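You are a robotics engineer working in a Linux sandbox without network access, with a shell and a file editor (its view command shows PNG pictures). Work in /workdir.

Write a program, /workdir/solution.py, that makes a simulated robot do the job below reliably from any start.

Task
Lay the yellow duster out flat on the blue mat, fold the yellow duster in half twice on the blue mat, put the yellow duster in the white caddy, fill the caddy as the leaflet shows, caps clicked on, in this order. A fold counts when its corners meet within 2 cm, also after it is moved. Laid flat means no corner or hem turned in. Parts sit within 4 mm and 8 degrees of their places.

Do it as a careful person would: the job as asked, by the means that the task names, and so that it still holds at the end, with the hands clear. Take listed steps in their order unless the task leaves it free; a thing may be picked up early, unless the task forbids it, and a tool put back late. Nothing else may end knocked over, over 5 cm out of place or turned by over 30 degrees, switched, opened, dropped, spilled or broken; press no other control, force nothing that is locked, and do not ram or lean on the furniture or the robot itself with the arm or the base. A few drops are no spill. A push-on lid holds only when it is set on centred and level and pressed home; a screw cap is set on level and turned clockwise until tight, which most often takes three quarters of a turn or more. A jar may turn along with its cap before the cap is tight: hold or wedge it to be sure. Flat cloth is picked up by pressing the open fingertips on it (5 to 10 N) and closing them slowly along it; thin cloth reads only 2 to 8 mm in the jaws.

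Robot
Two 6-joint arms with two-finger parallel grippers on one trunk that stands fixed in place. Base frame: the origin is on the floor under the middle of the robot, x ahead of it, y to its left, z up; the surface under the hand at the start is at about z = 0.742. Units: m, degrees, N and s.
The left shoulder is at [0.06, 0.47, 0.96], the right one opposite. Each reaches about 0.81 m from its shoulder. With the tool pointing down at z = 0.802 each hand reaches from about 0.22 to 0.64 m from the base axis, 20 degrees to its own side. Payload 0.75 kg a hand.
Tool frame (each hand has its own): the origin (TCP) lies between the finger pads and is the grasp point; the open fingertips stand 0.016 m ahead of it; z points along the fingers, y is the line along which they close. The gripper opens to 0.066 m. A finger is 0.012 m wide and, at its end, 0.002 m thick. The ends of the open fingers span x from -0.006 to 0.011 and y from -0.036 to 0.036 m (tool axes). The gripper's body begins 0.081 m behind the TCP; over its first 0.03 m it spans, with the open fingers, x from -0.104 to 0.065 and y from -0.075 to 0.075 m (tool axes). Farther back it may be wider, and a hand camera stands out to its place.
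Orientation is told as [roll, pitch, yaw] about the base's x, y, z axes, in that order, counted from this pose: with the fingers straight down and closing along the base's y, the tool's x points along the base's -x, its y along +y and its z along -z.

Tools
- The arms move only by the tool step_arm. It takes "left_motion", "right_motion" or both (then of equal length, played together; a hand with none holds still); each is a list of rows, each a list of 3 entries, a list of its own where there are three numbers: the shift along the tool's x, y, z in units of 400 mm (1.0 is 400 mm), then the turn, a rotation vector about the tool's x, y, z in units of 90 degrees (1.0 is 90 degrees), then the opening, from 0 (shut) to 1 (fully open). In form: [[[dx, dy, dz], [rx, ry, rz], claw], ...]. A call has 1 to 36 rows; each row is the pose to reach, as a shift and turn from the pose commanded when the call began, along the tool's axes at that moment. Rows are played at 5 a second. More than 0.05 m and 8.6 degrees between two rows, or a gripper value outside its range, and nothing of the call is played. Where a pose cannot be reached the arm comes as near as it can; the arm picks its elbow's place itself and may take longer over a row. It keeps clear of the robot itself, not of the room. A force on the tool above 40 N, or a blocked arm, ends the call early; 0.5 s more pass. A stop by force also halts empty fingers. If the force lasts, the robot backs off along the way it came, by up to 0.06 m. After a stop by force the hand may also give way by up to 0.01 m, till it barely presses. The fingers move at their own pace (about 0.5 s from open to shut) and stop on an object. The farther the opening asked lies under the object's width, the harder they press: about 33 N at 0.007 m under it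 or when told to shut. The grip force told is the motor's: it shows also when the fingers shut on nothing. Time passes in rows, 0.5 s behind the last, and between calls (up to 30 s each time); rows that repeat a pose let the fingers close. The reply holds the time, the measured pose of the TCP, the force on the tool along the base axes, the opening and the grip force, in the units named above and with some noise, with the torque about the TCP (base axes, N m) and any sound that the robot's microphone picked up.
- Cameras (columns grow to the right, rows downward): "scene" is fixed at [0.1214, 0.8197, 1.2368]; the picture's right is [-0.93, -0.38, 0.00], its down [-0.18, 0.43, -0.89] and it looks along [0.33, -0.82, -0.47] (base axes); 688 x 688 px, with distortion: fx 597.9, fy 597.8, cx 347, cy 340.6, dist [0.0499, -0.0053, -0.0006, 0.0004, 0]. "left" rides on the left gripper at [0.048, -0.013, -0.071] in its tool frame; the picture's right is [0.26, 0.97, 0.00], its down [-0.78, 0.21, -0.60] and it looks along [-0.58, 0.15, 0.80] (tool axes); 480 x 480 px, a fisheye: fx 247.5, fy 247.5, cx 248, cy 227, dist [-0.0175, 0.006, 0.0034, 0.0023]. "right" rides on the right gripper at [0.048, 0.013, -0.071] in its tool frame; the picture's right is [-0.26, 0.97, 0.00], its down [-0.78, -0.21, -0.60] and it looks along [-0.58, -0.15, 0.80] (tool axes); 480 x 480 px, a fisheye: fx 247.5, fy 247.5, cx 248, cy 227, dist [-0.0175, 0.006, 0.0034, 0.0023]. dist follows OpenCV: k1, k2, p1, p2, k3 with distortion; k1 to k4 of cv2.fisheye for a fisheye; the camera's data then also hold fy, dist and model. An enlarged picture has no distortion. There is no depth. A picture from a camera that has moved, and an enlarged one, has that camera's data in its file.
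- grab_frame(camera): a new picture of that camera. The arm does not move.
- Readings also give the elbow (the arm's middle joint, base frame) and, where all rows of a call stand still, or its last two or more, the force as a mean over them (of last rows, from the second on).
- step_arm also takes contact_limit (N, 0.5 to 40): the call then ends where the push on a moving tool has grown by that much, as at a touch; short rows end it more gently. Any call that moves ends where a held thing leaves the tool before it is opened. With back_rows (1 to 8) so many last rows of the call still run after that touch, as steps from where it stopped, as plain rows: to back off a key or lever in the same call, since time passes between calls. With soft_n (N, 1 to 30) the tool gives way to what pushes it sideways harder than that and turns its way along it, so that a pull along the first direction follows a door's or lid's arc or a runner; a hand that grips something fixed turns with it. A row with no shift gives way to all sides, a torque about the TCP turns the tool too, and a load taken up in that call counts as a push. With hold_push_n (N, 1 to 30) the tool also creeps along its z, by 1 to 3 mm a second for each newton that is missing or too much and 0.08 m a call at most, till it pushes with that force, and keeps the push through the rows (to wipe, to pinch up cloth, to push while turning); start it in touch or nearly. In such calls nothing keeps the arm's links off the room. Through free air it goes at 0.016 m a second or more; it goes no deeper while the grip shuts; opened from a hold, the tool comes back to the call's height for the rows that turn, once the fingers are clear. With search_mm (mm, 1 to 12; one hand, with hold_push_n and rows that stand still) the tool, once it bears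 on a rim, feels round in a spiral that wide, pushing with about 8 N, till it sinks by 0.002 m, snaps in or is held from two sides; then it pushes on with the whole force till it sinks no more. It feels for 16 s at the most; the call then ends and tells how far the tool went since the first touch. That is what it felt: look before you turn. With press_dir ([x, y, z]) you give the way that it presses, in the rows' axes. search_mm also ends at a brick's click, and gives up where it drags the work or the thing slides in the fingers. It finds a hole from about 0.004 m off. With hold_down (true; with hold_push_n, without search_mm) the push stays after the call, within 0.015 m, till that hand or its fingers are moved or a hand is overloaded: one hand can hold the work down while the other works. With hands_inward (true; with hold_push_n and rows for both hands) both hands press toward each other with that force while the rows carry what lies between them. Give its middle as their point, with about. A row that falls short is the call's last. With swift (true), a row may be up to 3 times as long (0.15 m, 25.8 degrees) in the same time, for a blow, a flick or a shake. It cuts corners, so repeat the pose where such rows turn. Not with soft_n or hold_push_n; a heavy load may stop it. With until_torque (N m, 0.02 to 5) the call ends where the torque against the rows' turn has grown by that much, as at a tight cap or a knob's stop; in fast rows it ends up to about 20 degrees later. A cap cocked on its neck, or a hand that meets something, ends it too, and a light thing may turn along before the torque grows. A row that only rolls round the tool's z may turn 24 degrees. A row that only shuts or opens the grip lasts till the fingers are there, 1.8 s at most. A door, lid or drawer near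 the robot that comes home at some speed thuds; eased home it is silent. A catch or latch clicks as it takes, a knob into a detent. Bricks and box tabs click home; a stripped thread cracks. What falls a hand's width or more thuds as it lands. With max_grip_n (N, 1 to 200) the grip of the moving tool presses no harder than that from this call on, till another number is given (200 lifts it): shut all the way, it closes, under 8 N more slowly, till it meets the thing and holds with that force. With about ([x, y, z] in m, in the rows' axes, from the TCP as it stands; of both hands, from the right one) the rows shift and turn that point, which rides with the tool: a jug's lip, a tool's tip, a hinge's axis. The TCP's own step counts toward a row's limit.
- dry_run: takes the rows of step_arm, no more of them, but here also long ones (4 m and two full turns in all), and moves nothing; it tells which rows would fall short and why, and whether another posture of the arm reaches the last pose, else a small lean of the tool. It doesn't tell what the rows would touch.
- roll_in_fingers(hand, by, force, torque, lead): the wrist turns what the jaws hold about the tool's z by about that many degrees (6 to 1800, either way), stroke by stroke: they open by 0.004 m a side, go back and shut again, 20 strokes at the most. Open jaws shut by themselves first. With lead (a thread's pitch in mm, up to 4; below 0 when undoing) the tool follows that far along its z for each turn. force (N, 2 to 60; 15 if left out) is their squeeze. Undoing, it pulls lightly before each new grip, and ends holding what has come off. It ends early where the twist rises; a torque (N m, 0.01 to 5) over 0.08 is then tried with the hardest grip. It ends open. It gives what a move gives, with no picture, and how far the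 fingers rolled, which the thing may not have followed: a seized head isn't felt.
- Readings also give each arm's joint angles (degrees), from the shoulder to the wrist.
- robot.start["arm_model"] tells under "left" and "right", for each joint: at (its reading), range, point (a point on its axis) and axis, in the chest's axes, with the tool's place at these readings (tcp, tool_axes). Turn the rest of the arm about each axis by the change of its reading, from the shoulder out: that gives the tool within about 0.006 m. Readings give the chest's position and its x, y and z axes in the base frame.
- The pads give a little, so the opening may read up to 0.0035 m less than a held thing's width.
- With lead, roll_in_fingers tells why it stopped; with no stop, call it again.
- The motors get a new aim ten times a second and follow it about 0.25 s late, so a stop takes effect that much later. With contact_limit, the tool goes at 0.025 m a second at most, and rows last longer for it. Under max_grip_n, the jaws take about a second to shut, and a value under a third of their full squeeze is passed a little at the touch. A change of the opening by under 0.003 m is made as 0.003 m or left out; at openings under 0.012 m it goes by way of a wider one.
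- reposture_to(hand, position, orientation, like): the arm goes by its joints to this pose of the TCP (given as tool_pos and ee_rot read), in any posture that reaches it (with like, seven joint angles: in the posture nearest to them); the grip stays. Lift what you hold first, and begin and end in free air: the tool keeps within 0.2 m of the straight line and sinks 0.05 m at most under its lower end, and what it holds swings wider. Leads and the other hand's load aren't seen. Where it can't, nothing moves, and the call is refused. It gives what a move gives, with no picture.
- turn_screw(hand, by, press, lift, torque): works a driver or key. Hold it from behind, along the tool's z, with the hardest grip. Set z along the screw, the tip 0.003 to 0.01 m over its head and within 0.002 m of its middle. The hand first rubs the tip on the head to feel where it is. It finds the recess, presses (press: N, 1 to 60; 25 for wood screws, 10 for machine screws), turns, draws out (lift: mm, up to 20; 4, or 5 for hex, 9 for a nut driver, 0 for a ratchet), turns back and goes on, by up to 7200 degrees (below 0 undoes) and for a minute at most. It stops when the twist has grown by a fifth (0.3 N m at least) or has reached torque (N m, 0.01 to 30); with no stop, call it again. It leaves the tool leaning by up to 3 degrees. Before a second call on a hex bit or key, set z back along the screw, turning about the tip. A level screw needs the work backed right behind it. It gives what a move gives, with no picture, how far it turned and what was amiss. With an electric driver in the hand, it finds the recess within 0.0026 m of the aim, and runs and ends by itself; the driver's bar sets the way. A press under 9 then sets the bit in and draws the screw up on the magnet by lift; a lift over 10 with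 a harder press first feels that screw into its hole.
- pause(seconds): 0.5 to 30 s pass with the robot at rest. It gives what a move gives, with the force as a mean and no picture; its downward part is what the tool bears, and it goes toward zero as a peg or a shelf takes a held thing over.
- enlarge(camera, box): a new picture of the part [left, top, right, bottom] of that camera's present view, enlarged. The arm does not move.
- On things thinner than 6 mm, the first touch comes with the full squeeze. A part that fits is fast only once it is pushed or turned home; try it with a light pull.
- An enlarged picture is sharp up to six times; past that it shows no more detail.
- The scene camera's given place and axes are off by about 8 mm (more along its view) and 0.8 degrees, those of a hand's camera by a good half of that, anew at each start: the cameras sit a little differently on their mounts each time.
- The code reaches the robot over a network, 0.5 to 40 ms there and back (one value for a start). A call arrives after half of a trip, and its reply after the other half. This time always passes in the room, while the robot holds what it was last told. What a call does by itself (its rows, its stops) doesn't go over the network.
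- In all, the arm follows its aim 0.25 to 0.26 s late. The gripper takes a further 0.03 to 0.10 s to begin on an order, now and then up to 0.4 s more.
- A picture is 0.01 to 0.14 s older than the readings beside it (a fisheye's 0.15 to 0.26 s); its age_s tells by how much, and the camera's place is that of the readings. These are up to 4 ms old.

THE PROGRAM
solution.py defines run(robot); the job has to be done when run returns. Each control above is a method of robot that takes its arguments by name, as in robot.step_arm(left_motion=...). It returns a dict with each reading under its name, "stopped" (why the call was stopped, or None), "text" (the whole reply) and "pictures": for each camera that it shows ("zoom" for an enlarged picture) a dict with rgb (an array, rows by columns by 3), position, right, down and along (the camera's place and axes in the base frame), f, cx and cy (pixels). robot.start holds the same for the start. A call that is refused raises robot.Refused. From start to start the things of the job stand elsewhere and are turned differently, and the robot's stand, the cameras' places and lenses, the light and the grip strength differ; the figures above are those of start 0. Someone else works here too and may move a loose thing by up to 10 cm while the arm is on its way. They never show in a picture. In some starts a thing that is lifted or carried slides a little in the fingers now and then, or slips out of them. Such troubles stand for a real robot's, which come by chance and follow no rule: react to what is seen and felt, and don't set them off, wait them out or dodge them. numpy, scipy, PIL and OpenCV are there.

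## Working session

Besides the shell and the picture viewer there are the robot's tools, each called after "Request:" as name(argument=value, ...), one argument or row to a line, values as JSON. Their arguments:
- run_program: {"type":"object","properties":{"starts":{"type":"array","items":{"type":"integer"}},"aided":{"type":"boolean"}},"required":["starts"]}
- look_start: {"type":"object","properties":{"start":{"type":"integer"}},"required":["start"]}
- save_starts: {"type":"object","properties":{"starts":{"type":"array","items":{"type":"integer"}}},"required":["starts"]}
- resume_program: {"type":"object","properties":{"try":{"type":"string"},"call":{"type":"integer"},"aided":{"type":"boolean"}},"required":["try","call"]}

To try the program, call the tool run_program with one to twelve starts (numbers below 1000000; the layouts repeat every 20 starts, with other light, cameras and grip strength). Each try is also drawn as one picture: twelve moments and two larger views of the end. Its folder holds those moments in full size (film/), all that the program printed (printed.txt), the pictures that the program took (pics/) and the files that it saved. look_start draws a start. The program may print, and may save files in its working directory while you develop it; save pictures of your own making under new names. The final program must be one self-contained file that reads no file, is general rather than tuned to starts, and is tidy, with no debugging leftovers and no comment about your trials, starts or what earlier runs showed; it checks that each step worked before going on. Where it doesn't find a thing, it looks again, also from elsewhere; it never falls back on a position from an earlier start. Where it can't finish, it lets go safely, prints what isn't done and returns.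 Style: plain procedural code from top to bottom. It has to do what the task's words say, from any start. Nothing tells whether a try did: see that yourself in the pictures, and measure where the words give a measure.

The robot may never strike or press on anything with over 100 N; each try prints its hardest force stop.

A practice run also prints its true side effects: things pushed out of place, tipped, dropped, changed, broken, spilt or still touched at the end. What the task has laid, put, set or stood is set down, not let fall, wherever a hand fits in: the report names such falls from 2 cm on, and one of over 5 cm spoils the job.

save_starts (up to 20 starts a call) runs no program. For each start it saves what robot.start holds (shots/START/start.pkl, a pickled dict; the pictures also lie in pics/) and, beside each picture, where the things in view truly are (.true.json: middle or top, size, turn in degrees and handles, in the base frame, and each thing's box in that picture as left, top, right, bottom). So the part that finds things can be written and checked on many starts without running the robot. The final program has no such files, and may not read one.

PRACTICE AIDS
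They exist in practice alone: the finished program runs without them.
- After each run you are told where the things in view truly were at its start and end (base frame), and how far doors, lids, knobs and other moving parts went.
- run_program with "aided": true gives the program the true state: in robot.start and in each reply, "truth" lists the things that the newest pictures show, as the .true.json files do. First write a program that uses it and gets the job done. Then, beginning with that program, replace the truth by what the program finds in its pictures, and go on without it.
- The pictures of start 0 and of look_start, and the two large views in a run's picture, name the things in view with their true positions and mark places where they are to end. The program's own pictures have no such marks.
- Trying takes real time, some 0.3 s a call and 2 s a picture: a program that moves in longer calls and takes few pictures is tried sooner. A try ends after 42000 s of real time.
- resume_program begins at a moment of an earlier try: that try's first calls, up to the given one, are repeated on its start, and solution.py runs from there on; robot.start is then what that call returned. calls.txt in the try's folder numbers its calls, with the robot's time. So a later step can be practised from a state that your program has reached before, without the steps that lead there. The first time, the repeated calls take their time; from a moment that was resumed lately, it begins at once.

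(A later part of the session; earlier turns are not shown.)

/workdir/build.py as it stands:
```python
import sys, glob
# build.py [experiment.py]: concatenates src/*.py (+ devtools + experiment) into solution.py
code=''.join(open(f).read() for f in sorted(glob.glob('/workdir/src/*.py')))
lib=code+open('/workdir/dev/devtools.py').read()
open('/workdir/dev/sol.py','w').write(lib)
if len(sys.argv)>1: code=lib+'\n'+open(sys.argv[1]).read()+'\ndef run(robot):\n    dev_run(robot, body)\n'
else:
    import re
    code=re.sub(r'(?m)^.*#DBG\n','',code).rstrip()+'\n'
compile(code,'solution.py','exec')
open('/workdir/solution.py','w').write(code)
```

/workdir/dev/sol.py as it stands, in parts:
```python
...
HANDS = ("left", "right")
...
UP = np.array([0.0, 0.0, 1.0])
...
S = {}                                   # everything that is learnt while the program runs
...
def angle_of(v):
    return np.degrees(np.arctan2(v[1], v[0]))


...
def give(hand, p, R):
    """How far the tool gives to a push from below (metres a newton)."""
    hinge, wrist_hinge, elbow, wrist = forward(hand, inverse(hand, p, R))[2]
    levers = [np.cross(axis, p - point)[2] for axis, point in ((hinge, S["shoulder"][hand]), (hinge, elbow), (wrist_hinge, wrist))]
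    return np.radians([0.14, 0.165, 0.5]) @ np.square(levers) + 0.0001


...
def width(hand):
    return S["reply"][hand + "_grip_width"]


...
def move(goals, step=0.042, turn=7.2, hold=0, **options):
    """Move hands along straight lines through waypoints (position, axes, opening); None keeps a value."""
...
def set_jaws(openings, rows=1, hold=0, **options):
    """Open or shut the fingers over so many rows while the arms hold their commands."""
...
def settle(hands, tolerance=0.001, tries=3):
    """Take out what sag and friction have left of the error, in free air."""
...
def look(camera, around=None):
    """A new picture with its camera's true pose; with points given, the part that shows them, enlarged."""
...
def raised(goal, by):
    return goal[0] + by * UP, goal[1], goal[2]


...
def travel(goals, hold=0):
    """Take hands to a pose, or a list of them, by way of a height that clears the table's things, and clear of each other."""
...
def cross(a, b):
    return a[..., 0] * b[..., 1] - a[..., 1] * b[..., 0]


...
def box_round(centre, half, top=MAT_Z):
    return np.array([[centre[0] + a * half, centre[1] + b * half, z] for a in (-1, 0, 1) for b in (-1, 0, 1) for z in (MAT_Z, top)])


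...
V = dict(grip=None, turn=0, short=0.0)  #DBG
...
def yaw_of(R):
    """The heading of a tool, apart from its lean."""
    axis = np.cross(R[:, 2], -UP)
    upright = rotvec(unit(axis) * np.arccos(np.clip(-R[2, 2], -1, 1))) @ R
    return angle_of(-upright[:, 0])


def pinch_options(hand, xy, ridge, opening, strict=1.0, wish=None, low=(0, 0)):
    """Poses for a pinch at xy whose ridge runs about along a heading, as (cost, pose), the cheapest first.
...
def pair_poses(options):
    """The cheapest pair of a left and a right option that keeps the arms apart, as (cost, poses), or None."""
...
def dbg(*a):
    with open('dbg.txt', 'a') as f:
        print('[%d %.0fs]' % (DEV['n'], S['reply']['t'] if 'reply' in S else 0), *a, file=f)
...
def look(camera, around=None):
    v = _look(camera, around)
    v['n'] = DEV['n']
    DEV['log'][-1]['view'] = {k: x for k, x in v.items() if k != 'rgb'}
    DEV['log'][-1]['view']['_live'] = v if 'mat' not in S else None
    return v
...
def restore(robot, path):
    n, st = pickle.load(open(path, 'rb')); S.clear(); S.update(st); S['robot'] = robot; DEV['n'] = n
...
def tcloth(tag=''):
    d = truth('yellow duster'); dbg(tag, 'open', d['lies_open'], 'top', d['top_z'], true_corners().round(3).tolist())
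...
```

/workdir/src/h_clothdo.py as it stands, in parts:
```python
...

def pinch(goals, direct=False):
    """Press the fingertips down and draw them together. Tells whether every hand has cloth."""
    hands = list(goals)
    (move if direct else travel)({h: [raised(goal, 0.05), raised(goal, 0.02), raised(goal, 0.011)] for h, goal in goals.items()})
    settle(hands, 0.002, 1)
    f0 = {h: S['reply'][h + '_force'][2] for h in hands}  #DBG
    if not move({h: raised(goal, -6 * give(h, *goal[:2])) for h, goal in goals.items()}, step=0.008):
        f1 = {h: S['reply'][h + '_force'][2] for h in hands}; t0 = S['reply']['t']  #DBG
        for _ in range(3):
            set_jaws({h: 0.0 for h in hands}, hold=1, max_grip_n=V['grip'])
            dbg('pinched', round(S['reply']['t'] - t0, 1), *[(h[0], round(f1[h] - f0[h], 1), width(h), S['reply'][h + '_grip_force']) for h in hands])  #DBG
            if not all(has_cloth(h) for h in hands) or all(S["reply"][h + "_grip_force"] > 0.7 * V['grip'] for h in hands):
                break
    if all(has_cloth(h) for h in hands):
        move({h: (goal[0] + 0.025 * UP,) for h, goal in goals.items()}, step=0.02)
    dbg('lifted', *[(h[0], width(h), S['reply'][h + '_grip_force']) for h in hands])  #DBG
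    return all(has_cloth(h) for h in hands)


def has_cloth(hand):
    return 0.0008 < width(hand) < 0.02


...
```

```bash
cd /workdir && cat src/i_unfold.py src/j_fold.py dev/e6.py dev/e7.py dev/devtools.py
```

```text
# ---------------------------------------------------------------- laying the duster out


def best_single(cloth, hands):
    """The hand and pose with which to take the duster by its likeliest corner, or None."""
    choices = []
    for tip in cloth["tips"]:
        for hand in hands:
            for cost, goal in corner_options(hand, tip["at"], tip["inward"], strict=0.3)[:1]:
                choices.append((tip["corner"] - 0.05 * cost, hand, goal))
    return max(choices, key=lambda choice: choice[0])[1:] if choices else None


def best_pair(cloth):
    """Poses with which to take the duster by the two tips that promise to open it best, and the tips; or None."""
    pairs = []
    for left in cloth["tips"]:
        for right in cloth["tips"]:
            line = left["at"] - right["at"]
            if norm(line) > 0.15 and abs(wrap(angle_of(line) - 90)) < 110:
                pairs.append((promise(cloth, left, right), wrap(angle_of(line) - 90), left, right))
    best = None
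    for worth, skew, left, right in sorted(pairs, key=lambda pair: -pair[0]):
        if best is not None and worth < best[0]:
            break
        found = pair_poses({h: corner_options(h, tip["at"], tip["inward"], strict=0.1 + 0.9 * (tip["blunt"] < 0.004), wish=skew - SIDE[h] * 35)
                            for h, tip in zip(HANDS, (left, right))})
        if found and (best is None or worth - 0.02 * found[0] > best[0]):
            best = worth - 0.02 * found[0], found[1], (left, right)
    return best and best[1:]


def look_at_heap(centre):
    views = [look("scene", box_round(centre, 0.2, 0.82))]
    for shift in ([0.06, 0.05], [0.0, -0.12]):
        p = at_height(centre + shift, 1.02)
        travel({"left": (p, facing(bearing("left", p)), JAW)}, hold=1)
        views.insert(0, look("left", box_round(centre, 0.16)))
    return describe_cloth(views)


# ---------------------------------------------------------------- folding the duster and putting it away


def by_nearness(corners):
    """Near left, near right, far left and far right corner."""
    turns = [np.roll(corners, -i, 0) for i in range(4)]
    near_left, near_right, far_right, far_left = max(turns, key=lambda c: unit(c[2] + c[3] - c[0] - c[1])[0])
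    return {"left": near_left, "right": near_right}, {"left": far_left, "right": far_right}


def near_corner_poses(cloth, inset, wider=0.0):
    near, far = by_nearness(cloth["corners"])
    inward = {h: unit(unit(far[h] - near[h]) + unit(near[OTHER[h]] - near[h])) for h in HANDS}
    found = pair_poses({h: corner_options(h, near[h], inward[h], inset, 3, None, wider) for h in HANDS})
    return found and found[1]


def first_fold(cloth):
    """Lift the duster by the middles of its sides, so that it falls in half, and lay it down lengthwise."""
    near, far = by_nearness(cloth["corners"])
    middles = {h: (near[h] + far[h]) / 2 for h in HANDS}
    across = unit(middles["left"] - middles["right"])
    outer = "right" if S["mat"][0] < 0.54 or S["mat"][1] < 0.05 else "left"
    side, S["ridge"] = SIDE[outer], outer
    found = pair_poses({h: pinch_options(h, middles[h] - SIDE[h] * 0.013 * across, angle_of(across), V['mid'], 20, side * 90) for h in HANDS})
    if not found or not pinch(found[1]):
        return False
    x = S["mat"][0] - MAT_HALF[0] + 0.015 + SIDE_LENGTH / 2
    end = np.array([x, S["mat"][1] + np.clip(side * 0.085 - S["mat"][1], 0.025 - MAT_HALF[1], MAT_HALF[1] - 0.025)])
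    start = end - [max(0, x - 0.48), side * 0.19]
    span = held_span()
    hang_up(start, 0.17, 90 - side * 90)
    tcloth('hang')  #DBG
    lay_down(start, end, 0.17, span)
    return True


def hem_at(hand, near, out):
    """Where the duster ends, on the line through a point, as a hand that hovers there sees it."""
    view = look(hand, box_round(near, 0.035))
    line = near + np.arange(0.03, -0.03, -0.0005)[:, None] * out
    seen = sample(cloth_mask(view).astype(np.float32), project(view, np.c_[line, np.full(len(line), MAT_Z + 0.001)])[None])[0]
    return line[np.argmax(seen > 0.5)]


def second_fold(cloth):
    """Lift the strip by its middle, so that it falls in half, and lay it down toward the robot."""
    near, far = by_nearness(cloth["corners"])
    closed, loose = S["ridge"], OTHER[S["ridge"]]
    middles = {h: (near[h] + far[h]) / 2 for h in HANDS}
    out = unit(middles[loose] - middles[closed])
    goal = pinch_options(loose, middles[loose] - 0.02 * out, angle_of(out), V['m_open'], 20)[0][1]
    hover = raised((goal[0] - at_height(0.01 * out, 0), *goal[1:]), 0.05)
    travel({loose: hover}, hold=1)
    edge = hem_at(loose, middles[loose], out); dbg('edge', edge, middles[loose]); tcloth()
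    if V['back']:
        move({loose: raised(goal, 0.012)}, step=0.02); settle([loose], 0.002, 1)
        down = raised(goal, -2 * give(loose, *goal[:2]))
        move({loose: down}, step=0.008)
        move({loose: (down[0] - at_height(V['back'] * out, 0),)}, step=0.005); dbg('dragged', miss(loose))
        move({loose: [(S['aim'][loose][0] + 0.02 * UP,), hover]}, step=0.02, hold=1)
        edge = hem_at(loose, middles[loose], out); dbg('edge', edge); tcloth()
    found = pair_poses({closed: pinch_options(closed, middles[closed] + V['c_in'] * out, angle_of(out), V['c_open'], 20),
                        loose: [o for o in pinch_options(loose, edge - V['m_in'] * out, angle_of(out), V['m_open'], 20) if -o[1][1][2, 2] < 0.92]})
    dbg('poses', *[(round(np.degrees(np.arccos(-g[1][2, 2]))), round(yaw_of(g[1]))) for g in found[1].values()])  #DBG
    if not pinch(found[1]):
        return False
    look(loose, box_round(middles[loose], 0.05)); tcloth('both')  #DBG
    span = held_span() - V['slack2']
    middle = (grip_of("left")[0] + grip_of("right")[0]) / 2
    end = np.array([max(S["mat"][0] - MAT_HALF[0] + 0.03, 0.35), cloth["centre"][1]])
    carry(line_ways([(middle, 0.11, 90, span, 0), (end + [0.19, 0], 0.175, 90, span, 0)]), step=0.02, hold=2)
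    look('scene', box_round(end + [0.19, 0], 0.12, 0.95)); tcloth('hang')  #DBG
    lay_down(end + [0.19, 0], end, 0.175, span)
    return True


def put_away(cloth, stack):
    """Take the folded duster up by its four corners and lay it in the tray."""
    corners, centre = cloth["corners"], cloth["centre"]
    travel({"left": rest_pose("left")})
    at = corners[norm(corners - stack).argmin()]
    options = corner_options("right", at, unit(centre - at), V['inset3'], 3, None, JAW - 2 * V['inset3'] + 0.004)
    dbg('poses', *[(round(np.degrees(np.arccos(-g[1][2, 2]))), round(yaw_of(g[1]))) for _, g in options[:1]])  #DBG
    if not options or not pinch({"right": options[0][1]}):
        return False
    tcloth('lifted')  #DBG
    here, yaw = grip_of("right")
    turn = wrap(S["caddy"][2] + 45 - angle_of(at - centre), 90)
    out, tray = direction(angle_of(at - centre) + turn), caddy_point([0, 0])
    start, end = tray - (norm(at - centre) + 0.003) * out, tray + norm(here - centre) * out
    length = norm(end - start)
    carry({"right": [(here + 0.4 * (centre - here), 0.5 * length, yaw), (centre, length + 0.06, yaw), (start, length + 0.06, yaw + turn)]}, hold=2)
    tcloth('over'); look('scene', box_round(start, 0.15, 1.0))  #DBG
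    carry({"right": [(start + t * (end - start), max(0.03, h * length), yaw + turn) for t, h in ((0, 1.08), (0.15, 0.85), (0.6, 0.42), (1, 0))]}, step=0.025)
    let_go(["right"])
    return True
def oracle(cloth):
    C=true_corners()
    for t in cloth['tips']:
        d=norm(C[:,:2]-t['at']); t['which']=d.argmin(); t['corner']=float(d.min()<0.022)*(1-8*d.min())+0.1*np.exp(-((t['angle']-80)/40)**2)
def promise(cloth,a,b):
    d=norm(a['at']-b['at']); k=(a['which']-b['which'])%4
    if min(a['corner'],b['corner'])>0.5 and k: return a['corner']*b['corner']*(0.5 if k==2 else 1)
    return (a['corner']+0.3)*(b['corner']+0.3)*min(d/0.3,1.2)*0.5
def marks(goals): return [g[0]+g[1]@TIP for g in goals.values()]
def gaps():
    C=true_corners(); return np.round([norm(C[i]-C[j])*1000 for i,j in ((0,1),(1,2),(2,3),(3,0),(0,2),(1,3))]).tolist()
def body(robot):
    k=start_no()//100
    V.update(grip=[15,20][k//6%2],turn=[45,0,45][k%3],inset=[0.017,0.022][k%2],slack=[0.008,0.016][k//2%2],mid=0.045,second='two' if k%4==3 else 'hang',
             skew=[0,0,35,0][k%4],roll=[4,2,4,0][k%4],outside=0.006,put=['edge','stack','closed'][k%3])
    begin(robot); calibrate(); true_parts(); checkpoint('cal'); m=S['mat']; dbg(V)
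    centre=m[:2]+[-0.135,0.34]
    for attempt in range(2):
        cloth=look_at_heap(centre); oracle(cloth)
        hand,goal=best_single(cloth,['left']); snap(cloth,marks({hand:goal}),'heap')
        if pinch({hand:goal}): break
        let_go([hand])
    drag_out(hand)
    flat=False; finals=0
    for i in range(8):
        cloth=survey(work_centre()); oracle(cloth); checkpoint('s%d'%i); op=truth('yellow duster')['lies_open']
        dbg('area',round(cloth['area']/0.09,3),op,gaps())
        flat=op>[0.95,0.95,0.92,0.88,0.88][min(finals,4)] and min(gaps())>[292,292,285,270,270][min(finals,4)]
        if flat or i==7: break
        near=by_nearness(cloth['corners'])[0]
        clean=all(norm(true_corners()[:,:2]-c).min()<0.012 for c in near.values()) and abs(norm(near['left']-near['right'])-0.30)<0.025 and op>0.7
        goals=near_corner_poses(cloth,V['inset'],0.004*(i%3)) if clean else None
        if not goals: clean=False; goals=(best_pair(cloth) or [None])[0]
        snap(cloth,marks(goals) if goals else (),'final' if clean else 'pair')
        if goals is None:
            hand,goal=best_single(cloth,HANDS); travel({OTHER[hand]:rest_pose(OTHER[hand])}); pinch({hand:goal}); drag_out(hand); continue
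        if not pinch(goals): let_go(HANDS); continue
        if clean: spread_toward(); finals+=1
        else: spread_away()
    snap(cloth,(),'flat' if flat else 'end')
    if not flat: return
    def attempt(step,tag,*a):
        nonlocal cloth
        for _ in range(2):
            ok=step(cloth,*a)
            if not ok: let_go(HANDS)
            cloth=survey(work_centre()); snap(cloth,(),tag+str(ok)); dbg(tag,ok,gaps()); checkpoint(tag)
            if ok: return True
    if not attempt(first_fold,'FOLD1') or not attempt(second_fold,'FOLD2'): return
    if not put_away(cloth,true_corners().mean(0)[:2]): let_go(['right']); return
    c=S['caddy'][:2]; travel({'right':survey_pose('right',c,1.05)},hold=1)
    snap(describe_cloth([look('right',box_round(c,0.2))]),(),'caddy'); dbg('CADDY',gaps())
def gaps():
    C=true_corners(); return np.round([norm(C[i]-C[j])*1000 for i,j in ((0,1),(1,2),(2,3),(3,0),(0,2),(1,3))]).tolist()
def body(robot):
    restore(robot,'/workdir/runs/010_start403/ck_FOLD1.pkl'); take_readings(robot.start)
    V.update(grip=18,c_in=0.012,c_open=0.04,back=0.009,m_in=0.0065,m_open=0.04,slack2=0.003,inset3=0.025)
    m=S['mat']; views=[look(c,box_round(work_centre(),0.25)) for c in HANDS]; cloth=describe_cloth(views); snap(cloth,(),'strip'); dbg(cloth['corners'].round(3).tolist())
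    ok=second_fold(cloth)
    if not ok: let_go(HANDS)
    cloth=survey(work_centre()); look('scene',box_round(cloth['centre'],0.1)); snap(cloth,(),'F2'); dbg('F2',ok,gaps()); tcloth(); checkpoint('f2'); print(gaps())
    if not ok or max(gaps())>22: return
    if not put_away(cloth,true_corners().mean(0)[:2]): let_go(['right']); return
    c=S['caddy'][:2]; travel({'right':survey_pose('right',c,1.05)},hold=1)
    snap(describe_cloth([look('right',box_round(c,0.2))]),(),'caddy'); dbg('CADDY',gaps()); tcloth(); print(gaps())

# ================= development only =================
import os, pickle, time, json, traceback
np.set_printoptions(precision=4, suppress=True, linewidth=170)
DEV = dict(log=[], t0=time.time(), n=0)
def dbg(*a):
    with open('dbg.txt', 'a') as f:
        print('[%d %.0fs]' % (DEV['n'], S['reply']['t'] if 'reply' in S else 0), *a, file=f)
def start_no():
    return int(os.getcwd().split('start')[-1].split('_')[0])
class Spy:
    def __init__(s, robot): s.r = robot; s.start = robot.start; s.Refused = robot.Refused
    def __getattr__(s, name):
        def call(**kw):
            r = getattr(s.r, name)(**kw)
            DEV['n'] += 1
            if r.get('truth'): DEV['truth'] = {**DEV.get('truth', {}), **{t['name'] + ('2' if t['name'] == 'white caddy' and 'centre' in t else ''): t for t in r['truth']}}
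            e = {k: v for k, v in r.items() if k not in ('pictures',)}
            e.update(n=DEV['n'], wall=time.time() - DEV['t0'], call=name, kw=kw, aim=dict(S.get('aim', {})), command=dict(S.get('command', {})))
            DEV['log'].append(e)
            if r.get('stopped'): dbg('STOP', r['stopped'])
            for k in r:
                if 'sound' in k or 'heard' in k: dbg('SOUND', k, r[k])
            return r
        return call
def truth(name): return DEV['truth'][name]
_look = look
def look(camera, around=None):
    v = _look(camera, around)
    v['n'] = DEV['n']
    DEV['log'][-1]['view'] = {k: x for k, x in v.items() if k != 'rgb'}
    DEV['log'][-1]['view']['_live'] = v if 'mat' not in S else None
    return v
def state(): return {k: v for k, v in S.items() if k != 'robot'}
def checkpoint(name):
    pickle.dump((DEV['n'], state()), open('ck_%s.pkl' % name, 'wb')); dbg('CHECKPOINT', name, DEV['n'])
def restore(robot, path):
    n, st = pickle.load(open(path, 'rb')); S.clear(); S.update(st); S['robot'] = robot; DEV['n'] = n
def dev_run(robot, body):
    spy = Spy(robot)
    DEV['truth'] = {t['name'] + ('2' if t['name'] == 'white caddy' and 'centre' in t else ''): t for t in robot.start.get('truth') or []}
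    try: body(spy)
    except Exception:
        dbg(traceback.format_exc()); print(traceback.format_exc()[-400:])
    finally:
        for e in DEV['log']:
            if 'view' in e:
                live = e['view'].pop('_live')
                if live is not None: e['view'].update(p=live['p'], R=live['R'])
        dbg('wall', round(time.time() - DEV['t0']))
        pickle.dump((DEV['log'], state()), open('log.pkl', 'wb'))
def to_mine(p):
    t = truth('blue mat')['top']; p = np.array(p, float)
    return (p - [t[0], t[1], 0]) @ turn_z(S['mat'][2]).T + [S['mat'][0], S['mat'][1], 0]
def true_corners(): return to_mine(truth('yellow duster')['own_corners'])
def tcloth(tag=''):
    d = truth('yellow duster'); dbg(tag, 'open', d['lies_open'], 'top', d['top_z'], true_corners().round(3).tolist())
def load_run(name):
    import glob
    d = glob.glob('/workdir/runs/' + name)[0]
    log, st = pickle.load(open(d + '/log.pkl', 'rb')); S.clear(); S.update(st)
    files = [f for f in sorted(glob.glob(d + '/pics/*.png'), key=lambda f: int(os.path.basename(f).split('_')[0])) if not os.path.basename(f).startswith('000')]
    es = [e for e in log if 'view' in e]
    files = files[len(files) - len(es):] if len(files) > len(es) else files
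    for e, f in zip(es, files): e['view']['file'] = f; e['view']['truth'] = e.get('truth')
    return log, [e['view'] for e in es]
def img(v):
    if 'rgb' not in v: v['rgb'] = cv2.imread(v['file'])[..., ::-1].copy()
    return v
def grid(ims, cols, out='/workdir/v/a.png'):
    h = max(i.shape[0] for i in ims); w = max(i.shape[1] for i in ims)
    ims = [np.pad(i, ((0, h - i.shape[0]), (0, w - i.shape[1]), (0, 0))) for i in ims]
    while len(ims) % cols: ims.append(ims[0] * 0)
    cv2.imwrite(out, np.vstack([np.hstack(ims[i:i + cols]) for i in range(0, len(ims), cols)])[..., ::-1])
def true_parts():
    for n, t in [('bottle', 'screen mist bottle'), ('tube', 'swab tube'), ('brush', 'lens brush'), ('blower', 'air blower'), ('bottle cap', 'bottle cap'), ('tube cap', 'tube cap')]:
        if t in DEV['truth']: S['parts'][n] = at_height(to_mine(truth(t)['centre']), 0.74)
    m = truth('blue mat')['top']; S['caddy'] = np.r_[to_mine([m[0] - .047, m[1] - .335, 0])[:2], S['mat'][2]]
def plan_image(cloth, marks=(), half=0.25, n=330, centre=None):
    c = cloth['centre'] if centre is None else centre
    xs = c[0] + np.linspace(half, -half, n); ys = c[1] + np.linspace(half, -half, n)
    P = np.stack([*np.meshgrid(xs, ys, indexing='ij'), np.full((n, n), MAT_Z)], -1)
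    ims = [sample(v['rgb'], project(v, P)) for v in cloth['views'][:2]]
    im = np.ascontiguousarray(np.where((ims[0].max(2) < 0.6 * ims[-1].max(2))[..., None], ims[-1], ims[0]))
    px = lambda p: (int(round((c[1] + half - p[1]) / (2 * half) * (n - 1))), int(round((c[0] + half - p[0]) / (2 * half) * (n - 1))))
    for p in cloth['outline'][::3]: cv2.circle(im, px(p), 0, (255, 0, 0), -1)
    for i, t in enumerate(cloth['tips']): cv2.putText(im, str(i), px(t['at'] - 0.015 * t['inward'] + [-.005, .005]), 0, 0.4, (255, 255, 255), 1)
    for p in cloth.get('true', []): cv2.circle(im, px(p), 4, (255, 0, 255) if p[2] > 0.752 else (0, 0, 0), 1)
    for p in marks: cv2.drawMarker(im, px(p), (0, 255, 0), cv2.MARKER_CROSS, 9, 2)
    return im
def snap(cloth, marks=(), tag=''):
    if 'yellow duster' in DEV.get('truth', {}) and DEV['log'][-1].get('truth') is not None:
        cloth['true'] = true_corners(); cloth['open'] = truth('yellow duster')['lies_open']
    im = plan_image(cloth, marks)
    cv2.putText(im, '%d n%d %s open %s' % (start_no(), DEV['n'], tag, cloth.get('open')), (3, 12), 0, 0.42, (255, 255, 255), 1)
    cv2.imwrite('snap_%04d.png' % DEV['n'], im[..., ::-1])
    pickle.dump({**{k: x for k, x in cloth.items() if k not in ('views', 'cells')}, 'tag': tag, 'marks': marks,
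                 'views': [v['n'] for v in cloth['views']]}, open('cloth_%04d.pkl' % DEV['n'], 'wb'))
```

```bash
cd /workdir && python3 - <<'E'
import re
s=open('src/j_fold.py').read()
s=s.replace("""    look(loose, box_round(middles[loose], 0.05)); tcloth('both')  #DBG
""","""    look(loose, box_round(middles[loose], 0.05)); tcloth('both')  #DBG
    move({h: (S['aim'][h][0] + 0.025 * UP,) for h in HANDS}, step=0.02, hold=1); look(loose); look('scene', box_round(cloth['centre'], 0.15, 0.8)); tcloth('both')  #DBG
""")
open('src/j_fold.py','w').write(s)
s=open('dev/e7.py').read()
s=s.replace("back=0.009,m_in=0.0065","back=0.024,m_in=0.0095")
open('dev/e7.py','w').write(s)
E
python3 build.py dev/e7.py; cat dev/pm.py; cat dev/old_classical.txt | head -50
```

```text
import sys,glob,cv2,numpy as np,os
# pm.py RUN size cols [first last]: montage of a run's enlarged pictures and snaps
d=glob.glob('/workdir/runs/'+sys.argv[1])[0]; n=int(sys.argv[2]); c=int(sys.argv[3])
fs=sorted(glob.glob(d+'/pics/*_zoom.png'),key=lambda f:int(os.path.basename(f).split('_')[0]))
if len(sys.argv)>4: fs=[fs[int(i)] for i in sys.argv[4].split(',') if int(i)<len(fs)]
if len(sys.argv)<6: fs+=sorted(glob.glob(d+'/snap_*.png'))[1:]
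ims=[cv2.resize(cv2.imread(f),(n,n),interpolation=cv2.INTER_AREA) for f in fs]
while len(ims)%c: ims.append(ims[0]*0)
cv2.imwrite('/workdir/v/a.png',np.vstack([np.hstack(ims[i:i+c]) for i in range(0,len(ims),c)]))


# ---------------------------------------------------------------- folding the duster and putting it away


def by_nearness(corners):
    """Near left, near right, far left and far right corner."""
    turns = [np.roll(corners, -i, 0) for i in range(4)]
    near_left, near_right, far_right, far_left = max(turns, key=lambda c: unit(c[2] + c[3] - c[0] - c[1])[0])
    return {"left": near_left, "right": near_right}, {"left": far_left, "right": far_right}


def near_corner_poses(cloth, inset, wider=0.0):
    near, far = by_nearness(cloth["corners"])
    inward = {h: unit(unit(far[h] - near[h]) + unit(near[OTHER[h]] - near[h])) for h in HANDS}
    found = pair_poses({h: corner_options(h, near[h], inward[h], inset, 3, None, wider) for h in HANDS})
    return found and found[1]


def first_fold(cloth):
    """Lift the duster by the middles of its sides, so that it falls in half, and lay it down lengthwise."""
    near, far = by_nearness(cloth["corners"])
    middles = {h: (near[h] + far[h]) / 2 for h in HANDS}
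    across = unit(middles["left"] - middles["right"])
    outer = "right" if S["mat"][0] < 0.54 or S["mat"][1] < 0.05 else "left"
    side, S["ridge"] = SIDE[outer], outer
    found = pair_poses({h: pinch_options(h, middles[h] - SIDE[h] * 0.013 * across, angle_of(across), V['mid'], 20, side * 90) for h in HANDS})
    if not found or not pinch(found[1]):
        return False
    x = S["mat"][0] - MAT_HALF[0] + 0.015 + SIDE_LENGTH / 2
    end = np.array([x, S["mat"][1] + np.clip(side * 0.085 - S["mat"][1], 0.025 - MAT_HALF[1], MAT_HALF[1] - 0.025)])
    start = end - [max(0, x - 0.48), side * 0.19]
    span = held_span()
    hang_up(start, 0.17, 90 - side * 90)
    tcloth('hang')  #DBG
    lay_down(start, end, 0.17, span)
    return True


def second_fold(cloth):
    """Carry the strip's near end in an arc onto its far end."""
    near, far = by_nearness(cloth["corners"])
    goals = near_corner_poses(cloth, V['inset2'], V['wider2'])
    dbg('poses', *[(round(np.degrees(np.arccos(-g[1][2, 2]))), round(yaw_of(g[1]))) for g in (goals or {}).values()])  #DBG
    if not goals or not pinch(goals):
        return False
    tcloth('lifted')  #DBG
    ways = {}
    for hand in HANDS:
        start, yaw = grip_of(hand)
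```

Request:
resume_program(
  try="010_start403",
  call=129,
  aided=true,
)

```text
start 403: the program ran to its end; ended at 217 s after 20 calls; force stops 0; side effects: none; picture: runs/017_start403/film.png
truly, at the start (base frame, m): yellow duster middle [0.422, 0.28, 0.762], its own corners [[0.469, 0.311, 0.741], [0.525, 0.252, 0.741], [0.406, 0.3, 0.795], [0.402, 0.372, 0.741]], 20% lying open; blue mat top [0.566, -0.04, 0.742], turned -90.0 degrees; white caddy top [0.519, -0.375, 0.745], turned -90.0 degrees; screen mist bottle middle [0.756, 0.314, 0.79], turned -126.0 degrees; swab tube middle [0.642, 0.286, 0.781], turned -137.0 degrees; lens brush middle [0.555, 0.211, 0.783], turned -132.0 degrees; air blower middle [0.572, 0.415, 0.797], turned -18.0 degrees; bottle cap middle [0.634, 0.339, 0.755], turned -23.0 degrees; tube cap middle [0.559, 0.297, 0.747], turned -67.0 degrees
truly, at the end (base frame, m): yellow duster middle [0.515, -0.046, 0.746], its own corners [[0.656, 0.035, 0.743], [0.359, 0.018, 0.744], [0.37, 0.023, 0.744], [0.66, 0.033, 0.746]], 46% lying open; blue mat top [0.566, -0.04, 0.742], turned -90.0 degrees; white caddy top [0.519, -0.375, 0.745], turned -90.0 degrees; screen mist bottle middle [0.756, 0.314, 0.79], turned -126.0 degrees; swab tube middle [0.642, 0.286, 0.781], turned -137.0 degrees; lens brush middle [0.595, 0.234, 0.75], turned -65.0 degrees; air blower middle [0.572, 0.415, 0.797], turned -18.0 degrees; bottle cap middle [0.634, 0.339, 0.755], turned -23.0 degrees; tube cap middle [0.559, 0.297, 0.747], turned -66.0 degrees
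[297.0, 12.0, 290.0, 5.0, 286.0, 301.0]
```

```bash
cd /workdir && cat runs/017_start403/dbg.txt; python3 dev/pm.py '017_*' 400 4 2,3,4,5,6,7
```

```text
[131 194s] [[0.357, -0.124], [0.667, -0.131], [0.673, 0.026], [0.348, 0.028]]
[133 197s] edge [0.5107 0.035 ] [0.5108 0.027 ]
[133 197s]  open 0.5 top 0.763 [[0.659, 0.025, 0.743], [0.343, 0.019, 0.745], [0.351, 0.03, 0.744], [0.669, 0.025, 0.748]]
[136 202s] dragged [-0.0044 -0.0024 -0.0047]
[138 203s] edge [0.5108 0.0285]
[138 203s]  open 0.5 top 0.763 [[0.659, 0.024, 0.743], [0.343, 0.019, 0.744], [0.362, 0.034, 0.743], [0.664, 0.024, 0.754]]
[138 203s] poses (27, -90) (24, 90)
[142 212s] pinched 2.7 ('l', 9.2, 0.0, 11.0) ('r', 7.8, 0.0024, 17.5)
[142 212s] lifted ('l', 0.0, 11.0) ('r', 0.0024, 17.5)
[149 217s] F2 False [297.0, 12.0, 290.0, 5.0, 286.0, 301.0]
[149 217s]  open 0.46 top 0.762 [[0.649, 0.034, 0.743], [0.352, 0.016, 0.744], [0.363, 0.021, 0.744], [0.653, 0.032, 0.746]]
[149 217s] CHECKPOINT f2 149
[149 217s] wall 147
```

View /workdir/v/a.png

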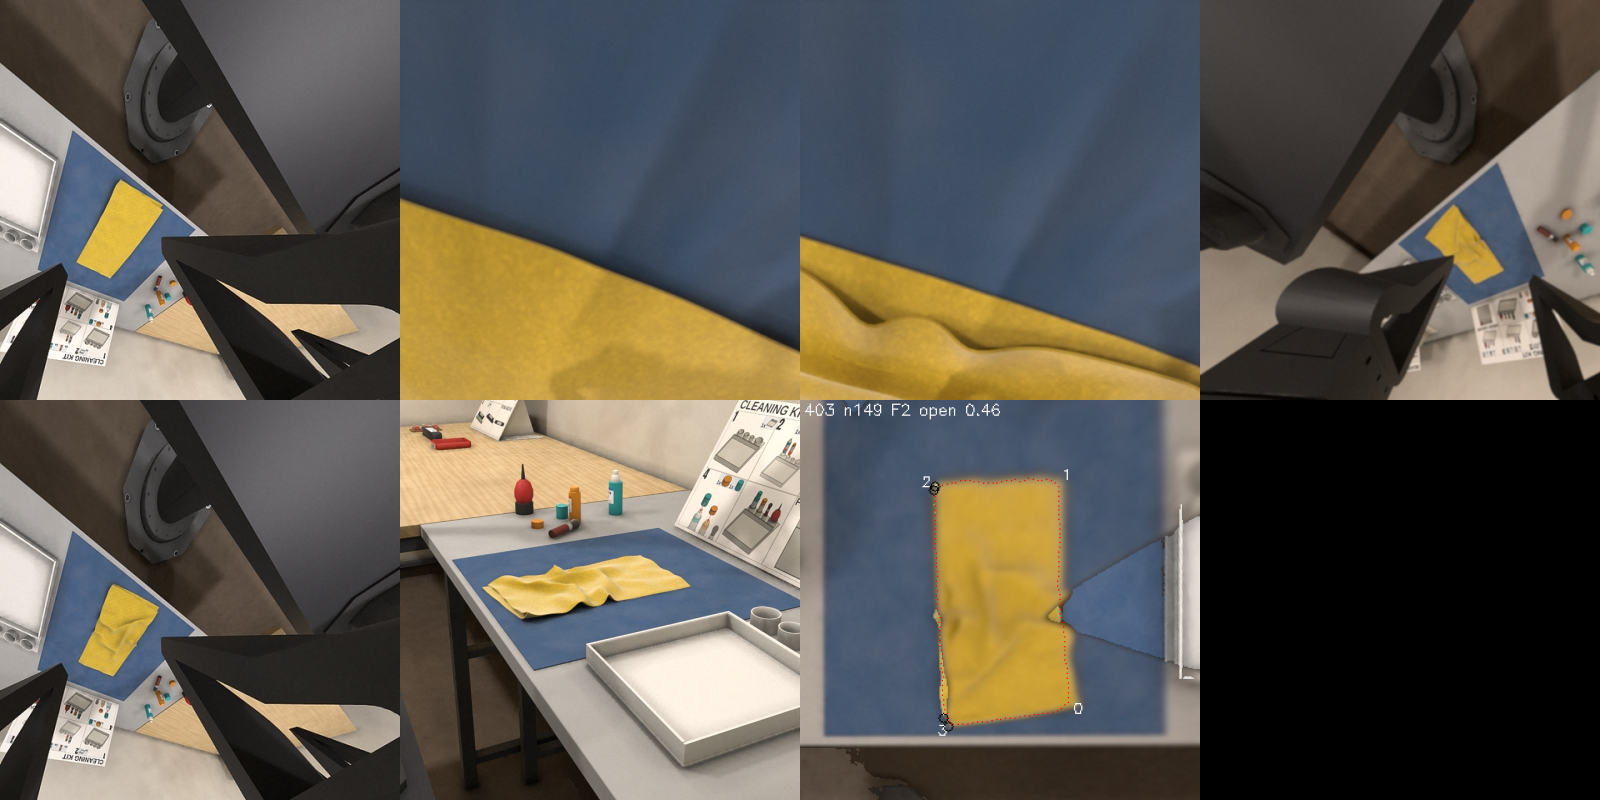

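```bash
cd /workdir && cp src/j_fold.py dev/old_pushback.txt && python3 - <<'E'
s=open('src/j_fold.py').read()
a=s.index("    goal = pinch_options(loose, middles[loose] - 0.02 * out")
b=s.index("    dbg('poses', *[(round(np.degrees(np.arccos(-g[1][2, 2]))), round(yaw_of(g[1]))) for g in found[1].values()])  #DBG")
s=s[:a]+"""    hem = middles[loose] + out * ((cloth["outline"][np.abs(cross(cloth["outline"] - middles[loose], out)) < 0.012] - middles[loose]) @ out).max()
    dbg('hem', hem, middles[loose])  #DBG
    found = pair_poses({closed: pinch_options(closed, middles[closed] + V['c_in'] * out, angle_of(out), V['c_open'], 20),
                        loose: pinch_options(loose, hem - (V['m_open'] / 2 - V['outside']) * out, angle_of(out) + 90, V['m_open'], V['strict'], None, V['roll'] * out)})
"""+s[b:]
open('src/j_fold.py','w').write(s)
s=open('dev/e7.py').read()
s=s.replace("back=0.024,m_in=0.0095,m_open=0.04","outside=0.002,roll=3,strict=5,m_open=0.056")
open('dev/e7.py','w').write(s)
E
python3 build.py dev/e7.py; cat dev/m2.py; cat > dev/m3.py <<'E'
import sys; sys.path.insert(0,'/workdir/dev')
from sol import *
class R: pass
restore(R(),'/workdir/runs/010_start403/ck_FOLD1.pkl')
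out=np.array([0,1.]); 
for op in (0.056,):
  for strict in (20,5,1):
    o={'right':pinch_options('right',np.array([.512,-.1275])+.012*out,90,.04,20),'left':pinch_options('left',np.array([.511,.033])-(op/2-.002)*out,180,op,strict,None,3*out)}
    f=pair_poses(o); print(strict,len(o['left']),f and [(round(np.degrees(np.arccos(-g[1][2, 2]))), round(yaw_of(g[1]))) for g in f[1].values()])
E
python3 dev/m3.py
```

```text
import sys; sys.path.insert(0,'/workdir/dev')
from mock import *
V.update(grip=18,c_in=0.012,c_open=0.04,back=0.009,m_in=0.0065,m_open=0.04,slack2=0.003)
mock((.566,-.04)); S['ridge']='right'; _p=sol.pinch; sol.pinch=lambda g,direct=False: sol._p(g,direct); sol.dbg=print
sol.cloth_mask=lambda v:np.ones((9,9)); sol.project=lambda v,p:np.where(p[:,1:2]<0.027,4.,-9)*np.ones(2)
step('fold2',second_fold,fake([[0.357, -0.124], [0.667, -0.131], [0.673, 0.026], [0.348, 0.028]]))
20 37 [(30, 1), (18, 90)]
5 37 [(30, 1), (18, 90)]
1 37 [(30, 1), (18, 90)]
```

Request:
resume_program(
  try="010_start403",
  call=129,
  aided=true,
)

```text
start 403: the program ran to its end; ended at 211 s after 13 calls; force stops 0; side effects: none; picture: runs/018_start403/film.png
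truly, at the start (base frame, m): yellow duster middle [0.422, 0.28, 0.762], its own corners [[0.469, 0.311, 0.741], [0.525, 0.252, 0.741], [0.406, 0.3, 0.795], [0.402, 0.372, 0.741]], 20% lying open; blue mat top [0.566, -0.04, 0.742], turned -90.0 degrees; white caddy top [0.519, -0.375, 0.745], turned -90.0 degrees; screen mist bottle middle [0.756, 0.314, 0.79], turned -126.0 degrees; swab tube middle [0.642, 0.286, 0.781], turned -137.0 degrees; lens brush middle [0.555, 0.211, 0.783], turned -132.0 degrees; air blower middle [0.572, 0.415, 0.797], turned -18.0 degrees; bottle cap middle [0.634, 0.339, 0.755], turned -23.0 degrees; tube cap middle [0.559, 0.297, 0.747], turned -67.0 degrees
truly, at the end (base frame, m): yellow duster middle [0.509, -0.045, 0.746], its own corners [[0.661, 0.026, 0.743], [0.36, 0.027, 0.744], [0.368, 0.035, 0.745], [0.662, 0.024, 0.749]], 47% lying open; blue mat top [0.566, -0.04, 0.742], turned -90.0 degrees; white caddy top [0.519, -0.375, 0.745], turned -90.0 degrees; screen mist bottle middle [0.756, 0.314, 0.79], turned -126.0 degrees; swab tube middle [0.642, 0.286, 0.781], turned -137.0 degrees; lens brush middle [0.595, 0.234, 0.75], turned -65.0 degrees; air blower middle [0.572, 0.415, 0.797], turned -18.0 degrees; bottle cap middle [0.634, 0.339, 0.755], turned -23.0 degrees; tube cap middle [0.559, 0.297, 0.747], turned -66.0 degrees
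[301.0, 11.0, 294.0, 6.0, 293.0, 302.0]
```

```bash
cd /workdir && cat runs/018_start403/dbg.txt; python3 dev/pm.py '018_*' 400 4 2,3,4,7,8,9
```

```text
[131 194s] [[0.357, -0.124], [0.667, -0.131], [0.673, 0.026], [0.348, 0.028]]
[131 194s] hem [0.5107 0.0345] [0.5108 0.027 ]
[131 194s] poses (28, 1) (24, 90)
[135 206s] pinched 5.7 ('l', 8.9, 0.0024, 17.1) ('r', 7.9, 0.0, 7.2)
[135 206s] lifted ('l', 0.0024, 17.1) ('r', 0.0, 7.2)
[142 211s] F2 False [301.0, 11.0, 294.0, 6.0, 293.0, 302.0]
[142 211s]  open 0.47 top 0.766 [[0.654, 0.025, 0.743], [0.353, 0.025, 0.744], [0.361, 0.033, 0.745], [0.655, 0.023, 0.749]]
[142 211s] CHECKPOINT f2 142
[142 211s] wall 141
```

View /workdir/v/a.png

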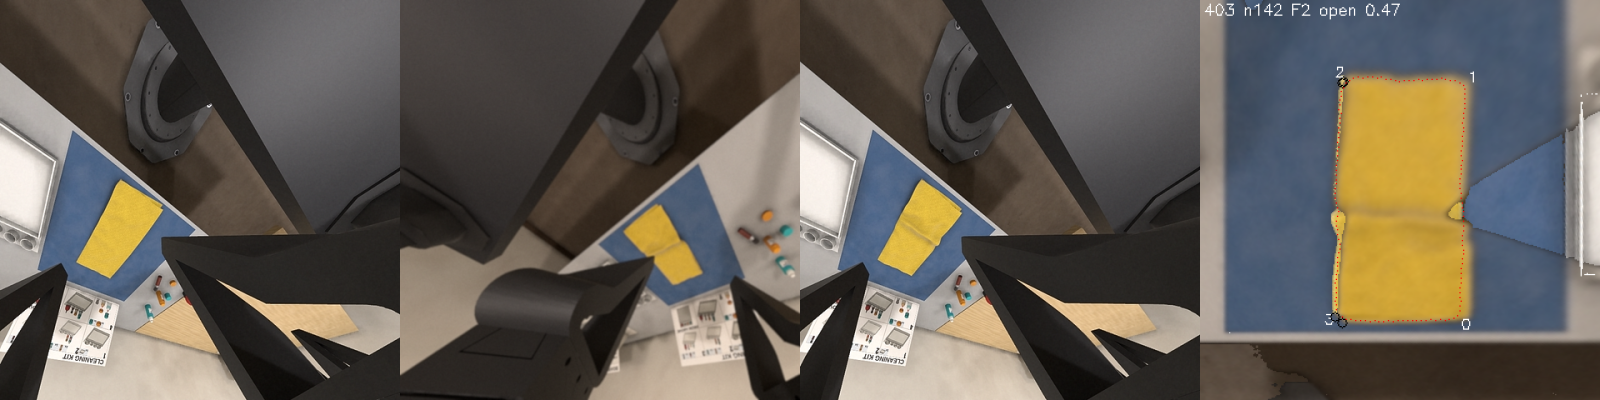

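```bash
cd /workdir && python3 - <<'E'
s=open('src/h_clothdo.py').read()
a=s.index("def pinch(goals, direct=False):")
b=s.index("def has_cloth")
s=s[:a]+'''def nip(goals):
    """From just above, press the fingertips down and draw them together."""
    hands = list(goals)
    settle(hands, 0.002, 1)
    f0 = {h: S['reply'][h + '_force'][2] for h in hands}  #DBG
    if not move({h: raised(goal, -6 * give(h, *goal[:2])) for h, goal in goals.items()}, step=0.008):
        f1 = {h: S['reply'][h + '_force'][2] for h in hands}; t0 = S['reply']['t']  #DBG
        for _ in range(3):
            set_jaws({h: 0.0 for h in hands}, hold=1, max_grip_n=V['grip'])
            dbg('pinched', round(S['reply']['t'] - t0, 1), *[(h[0], round(f1[h] - f0[h], 1), width(h), S['reply'][h + '_grip_force']) for h in hands])  #DBG
            if all(width(h) < 0.0008 or S["reply"][h + "_grip_force"] > 0.7 * V['grip'] for h in hands):
                break


def pinch(goals, order=None):
    """Pinch up the duster, with all hands at once or in an order. Tells whether every hand has cloth."""
    travel({h: [raised(goal, 0.05), raised(goal, 0.02), raised(goal, 0.011)] for h, goal in goals.items()})
    for hands in [[h] for h in order] if order else [list(goals)]:
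        nip({h: goals[h] for h in hands})
        missed = [h for h in hands if not has_cloth(h)]
        if missed:
            move({h: [(goals[h][0] + 0.012 * UP,), raised(goals[h], 0.02), raised(goals[h], 0.011)] for h in missed}, step=0.02)
            nip({h: goals[h] for h in missed})
    if all(has_cloth(h) for h in goals):
        move({h: (goal[0] + 0.025 * UP,) for h, goal in goals.items()}, step=0.02)
    dbg('lifted', *[(h[0], width(h), S['reply'][h + '_grip_force']) for h in goals])  #DBG
    return all(has_cloth(h) for h in goals)


'''+s[b:]
open('src/h_clothdo.py','w').write(s)
s=open('src/j_fold.py').read()
s=s.replace("""    if not pinch(found[1]):
        return False
    look(loose""","""    if not pinch(found[1], [loose, closed]):
        return False
    look(loose""")
open('src/j_fold.py','w').write(s)
E
python3 build.py dev/e7.py
```

```text
(no output)
```

Request:
resume_program(
  try="010_start403",
  call=129,
  aided=true,
)

```text
start 403: the program ran to its end; ended at 222 s after 18 calls; force stops 0; side effects: none; picture: runs/019_start403/film.png
truly, at the start (base frame, m): yellow duster middle [0.422, 0.28, 0.762], its own corners [[0.469, 0.311, 0.741], [0.525, 0.252, 0.741], [0.406, 0.3, 0.795], [0.402, 0.372, 0.741]], 20% lying open; blue mat top [0.566, -0.04, 0.742], turned -90.0 degrees; white caddy top [0.519, -0.375, 0.745], turned -90.0 degrees; screen mist bottle middle [0.756, 0.314, 0.79], turned -126.0 degrees; swab tube middle [0.642, 0.286, 0.781], turned -137.0 degrees; lens brush middle [0.555, 0.211, 0.783], turned -132.0 degrees; air blower middle [0.572, 0.415, 0.797], turned -18.0 degrees; bottle cap middle [0.634, 0.339, 0.755], turned -23.0 degrees; tube cap middle [0.559, 0.297,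 0.747], turned -67.0 degrees
truly, at the end (base frame, m): yellow duster middle [0.514, -0.042, 0.746], its own corners [[0.659, 0.029, 0.743], [0.359, 0.027, 0.744], [0.371, 0.046, 0.743], [0.668, 0.031, 0.748]], 47% lying open; blue mat top [0.566, -0.04, 0.742], turned -90.0 degrees; white caddy top [0.519, -0.375, 0.745], turned -90.0 degrees; screen mist bottle middle [0.756, 0.314, 0.79], turned -126.0 degrees; swab tube middle [0.642, 0.286, 0.781], turned -137.0 degrees; lens brush middle [0.595, 0.234, 0.75], turned -65.0 degrees; air blower middle [0.572, 0.415, 0.797], turned -18.0 degrees; bottle cap middle [0.634, 0.339, 0.755], turned -23.0 degrees; tube cap middle [0.559, 0.297, 0.747], turned -66.0 degrees
[300.0, 22.0, 297.0, 10.0, 289.0, 309.0]
```

```bash
cd /workdir && cat runs/019_start403/dbg.txt; python3 dev/pm.py '019_*' 400 4 2,3,4,7,8
```

```text
[131 194s] [[0.357, -0.124], [0.667, -0.131], [0.673, 0.026], [0.348, 0.028]]
[131 194s] hem [0.5107 0.0345] [0.5108 0.027 ]
[131 194s] poses (28, 1) (24, 90)
[135 204s] pinched 3.8 ('l', 10.3, 0.0049, 17.0)
[137 208s] pinched 2.9 ('r', 7.5, 0.0, 25.8)
[140 216s] pinched 5.7 ('r', 5.1, 0.0, 2.6)
[140 216s] lifted ('l', 0.0049, 17.3) ('r', 0.0, 2.6)
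[147 222s] F2 False [300.0, 22.0, 297.0, 10.0, 289.0, 309.0]
[147 222s]  open 0.47 top 0.76 [[0.652, 0.028, 0.743], [0.352, 0.025, 0.744], [0.364, 0.044, 0.743], [0.661, 0.03, 0.748]]
[147 222s] CHECKPOINT f2 147
[147 222s] wall 262
```

View /workdir/v/a.png

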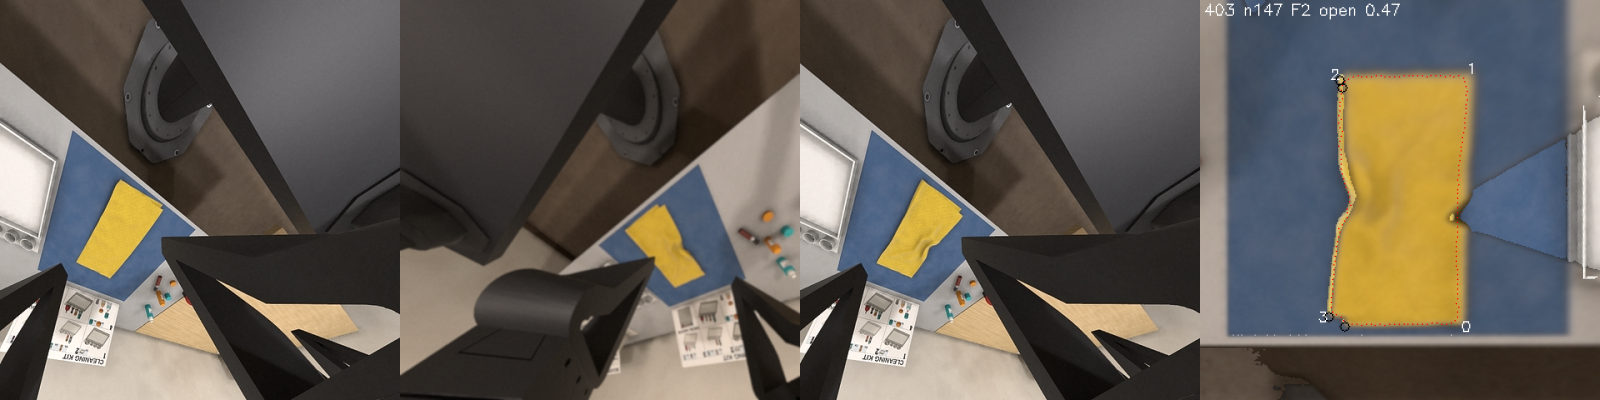

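```bash
cd /workdir && sed -i 's/pinch(found\[1\], \[loose, closed\])/pinch(found[1], [closed, loose])/' src/j_fold.py && sed -i 's/c_in=0.012,c_open=0.04/c_in=0.015,c_open=0.036/' dev/e7.py && python3 build.py dev/e7.py
```

```text
(no output)
```

Request:
resume_program(
  try="010_start403",
  call=129,
  aided=true,
)

```text
start 403: the program ran to its end; ended at 220 s after 24 calls; force stops 0; side effects: none; picture: runs/020_start403/film.png
truly, at the start (base frame, m): yellow duster middle [0.422, 0.28, 0.762], its own corners [[0.469, 0.311, 0.741], [0.525, 0.252, 0.741], [0.406, 0.3, 0.795], [0.402, 0.372, 0.741]], 20% lying open; blue mat top [0.566, -0.04, 0.742], turned -90.0 degrees; white caddy top [0.519, -0.375, 0.745], turned -90.0 degrees; screen mist bottle middle [0.756, 0.314, 0.79], turned -126.0 degrees; swab tube middle [0.642, 0.286, 0.781], turned -137.0 degrees; lens brush middle [0.555, 0.211, 0.783], turned -132.0 degrees; air blower middle [0.572, 0.415, 0.797], turned -18.0 degrees; bottle cap middle [0.634, 0.339, 0.755], turned -23.0 degrees; tube cap middle [0.559, 0.297, 0.747], turned -67.0 degrees
truly, at the end (base frame, m): yellow duster middle [0.426, -0.035, 0.751], its own corners [[0.508, 0.044, 0.743], [0.47, 0.04, 0.743], [0.431, 0.028, 0.743], [0.516, 0.038, 0.743]], 27% lying open; blue mat top [0.566, -0.04, 0.742], turned -90.0 degrees; white caddy top [0.519, -0.375, 0.745], turned -90.0 degrees; screen mist bottle middle [0.756, 0.314, 0.79], turned -126.0 degrees; swab tube middle [0.642, 0.286, 0.781], turned -137.0 degrees; lens brush middle [0.595, 0.234, 0.75], turned -65.0 degrees; air blower middle [0.572, 0.415, 0.797], turned -18.0 degrees; bottle cap middle [0.634, 0.339, 0.755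], turned -23.0 degrees; tube cap middle [0.559, 0.297, 0.747], turned -66.0 degrees
[38.0, 41.0, 86.0, 10.0, 79.0, 46.0]
```

```bash
cd /workdir && cat runs/020_start403/dbg.txt; python3 dev/pm.py '020_*' 400 4 2,3,4,7,8
```

```text
[131 194s] [[0.357, -0.124], [0.666, -0.131], [0.674, 0.026], [0.349, 0.029]]
[131 194s] hem [0.5115 0.0345] [0.5115 0.0273]
[131 194s] poses (28, 1) (24, 90)
[135 202s] pinched 2.3 ('r', 9.3, 0.0073, 21.9)
[138 208s] pinched 3.0 ('l', 5.2, 0.0049, 29.0)
[139 209s] lifted ('l', 0.0056, 18.6) ('r', 0.0073, 21.2)
[140 209s] both open 0.44 top 0.782 [[0.645, 0.028, 0.743], [0.345, 0.012, 0.744], [0.353, 0.016, 0.746], [0.652, 0.025, 0.747]]
[143 210s] both open 0.42 top 0.81 [[0.631, 0.032, 0.743], [0.352, 0.014, 0.743], [0.361, 0.018, 0.747], [0.638, 0.03, 0.744]]
[143 210s] lean 30 1 0.025
[145 213s] hang open 0.15 top 0.939 [[0.576, 0.055, 0.831], [0.52, 0.031, 0.773], [0.484, 0.038, 0.796], [0.594, 0.055, 0.824]]
[145 213s] lean 30 1 0.034
[146 215s] laid 0.0 (0.0056, [3.4, 4.4, -0.3]) (0.0073, [1.9, -2.1, 1.1])
[153 220s] F2 True [38.0, 41.0, 86.0, 10.0, 79.0, 46.0]
[153 220s]  open 0.27 top 0.769 [[0.501, 0.043, 0.743], [0.463, 0.039, 0.743], [0.424, 0.026, 0.743], [0.509, 0.037, 0.743]]
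[153 220s] CHECKPOINT f2 153
[153 220s] wall 251
```

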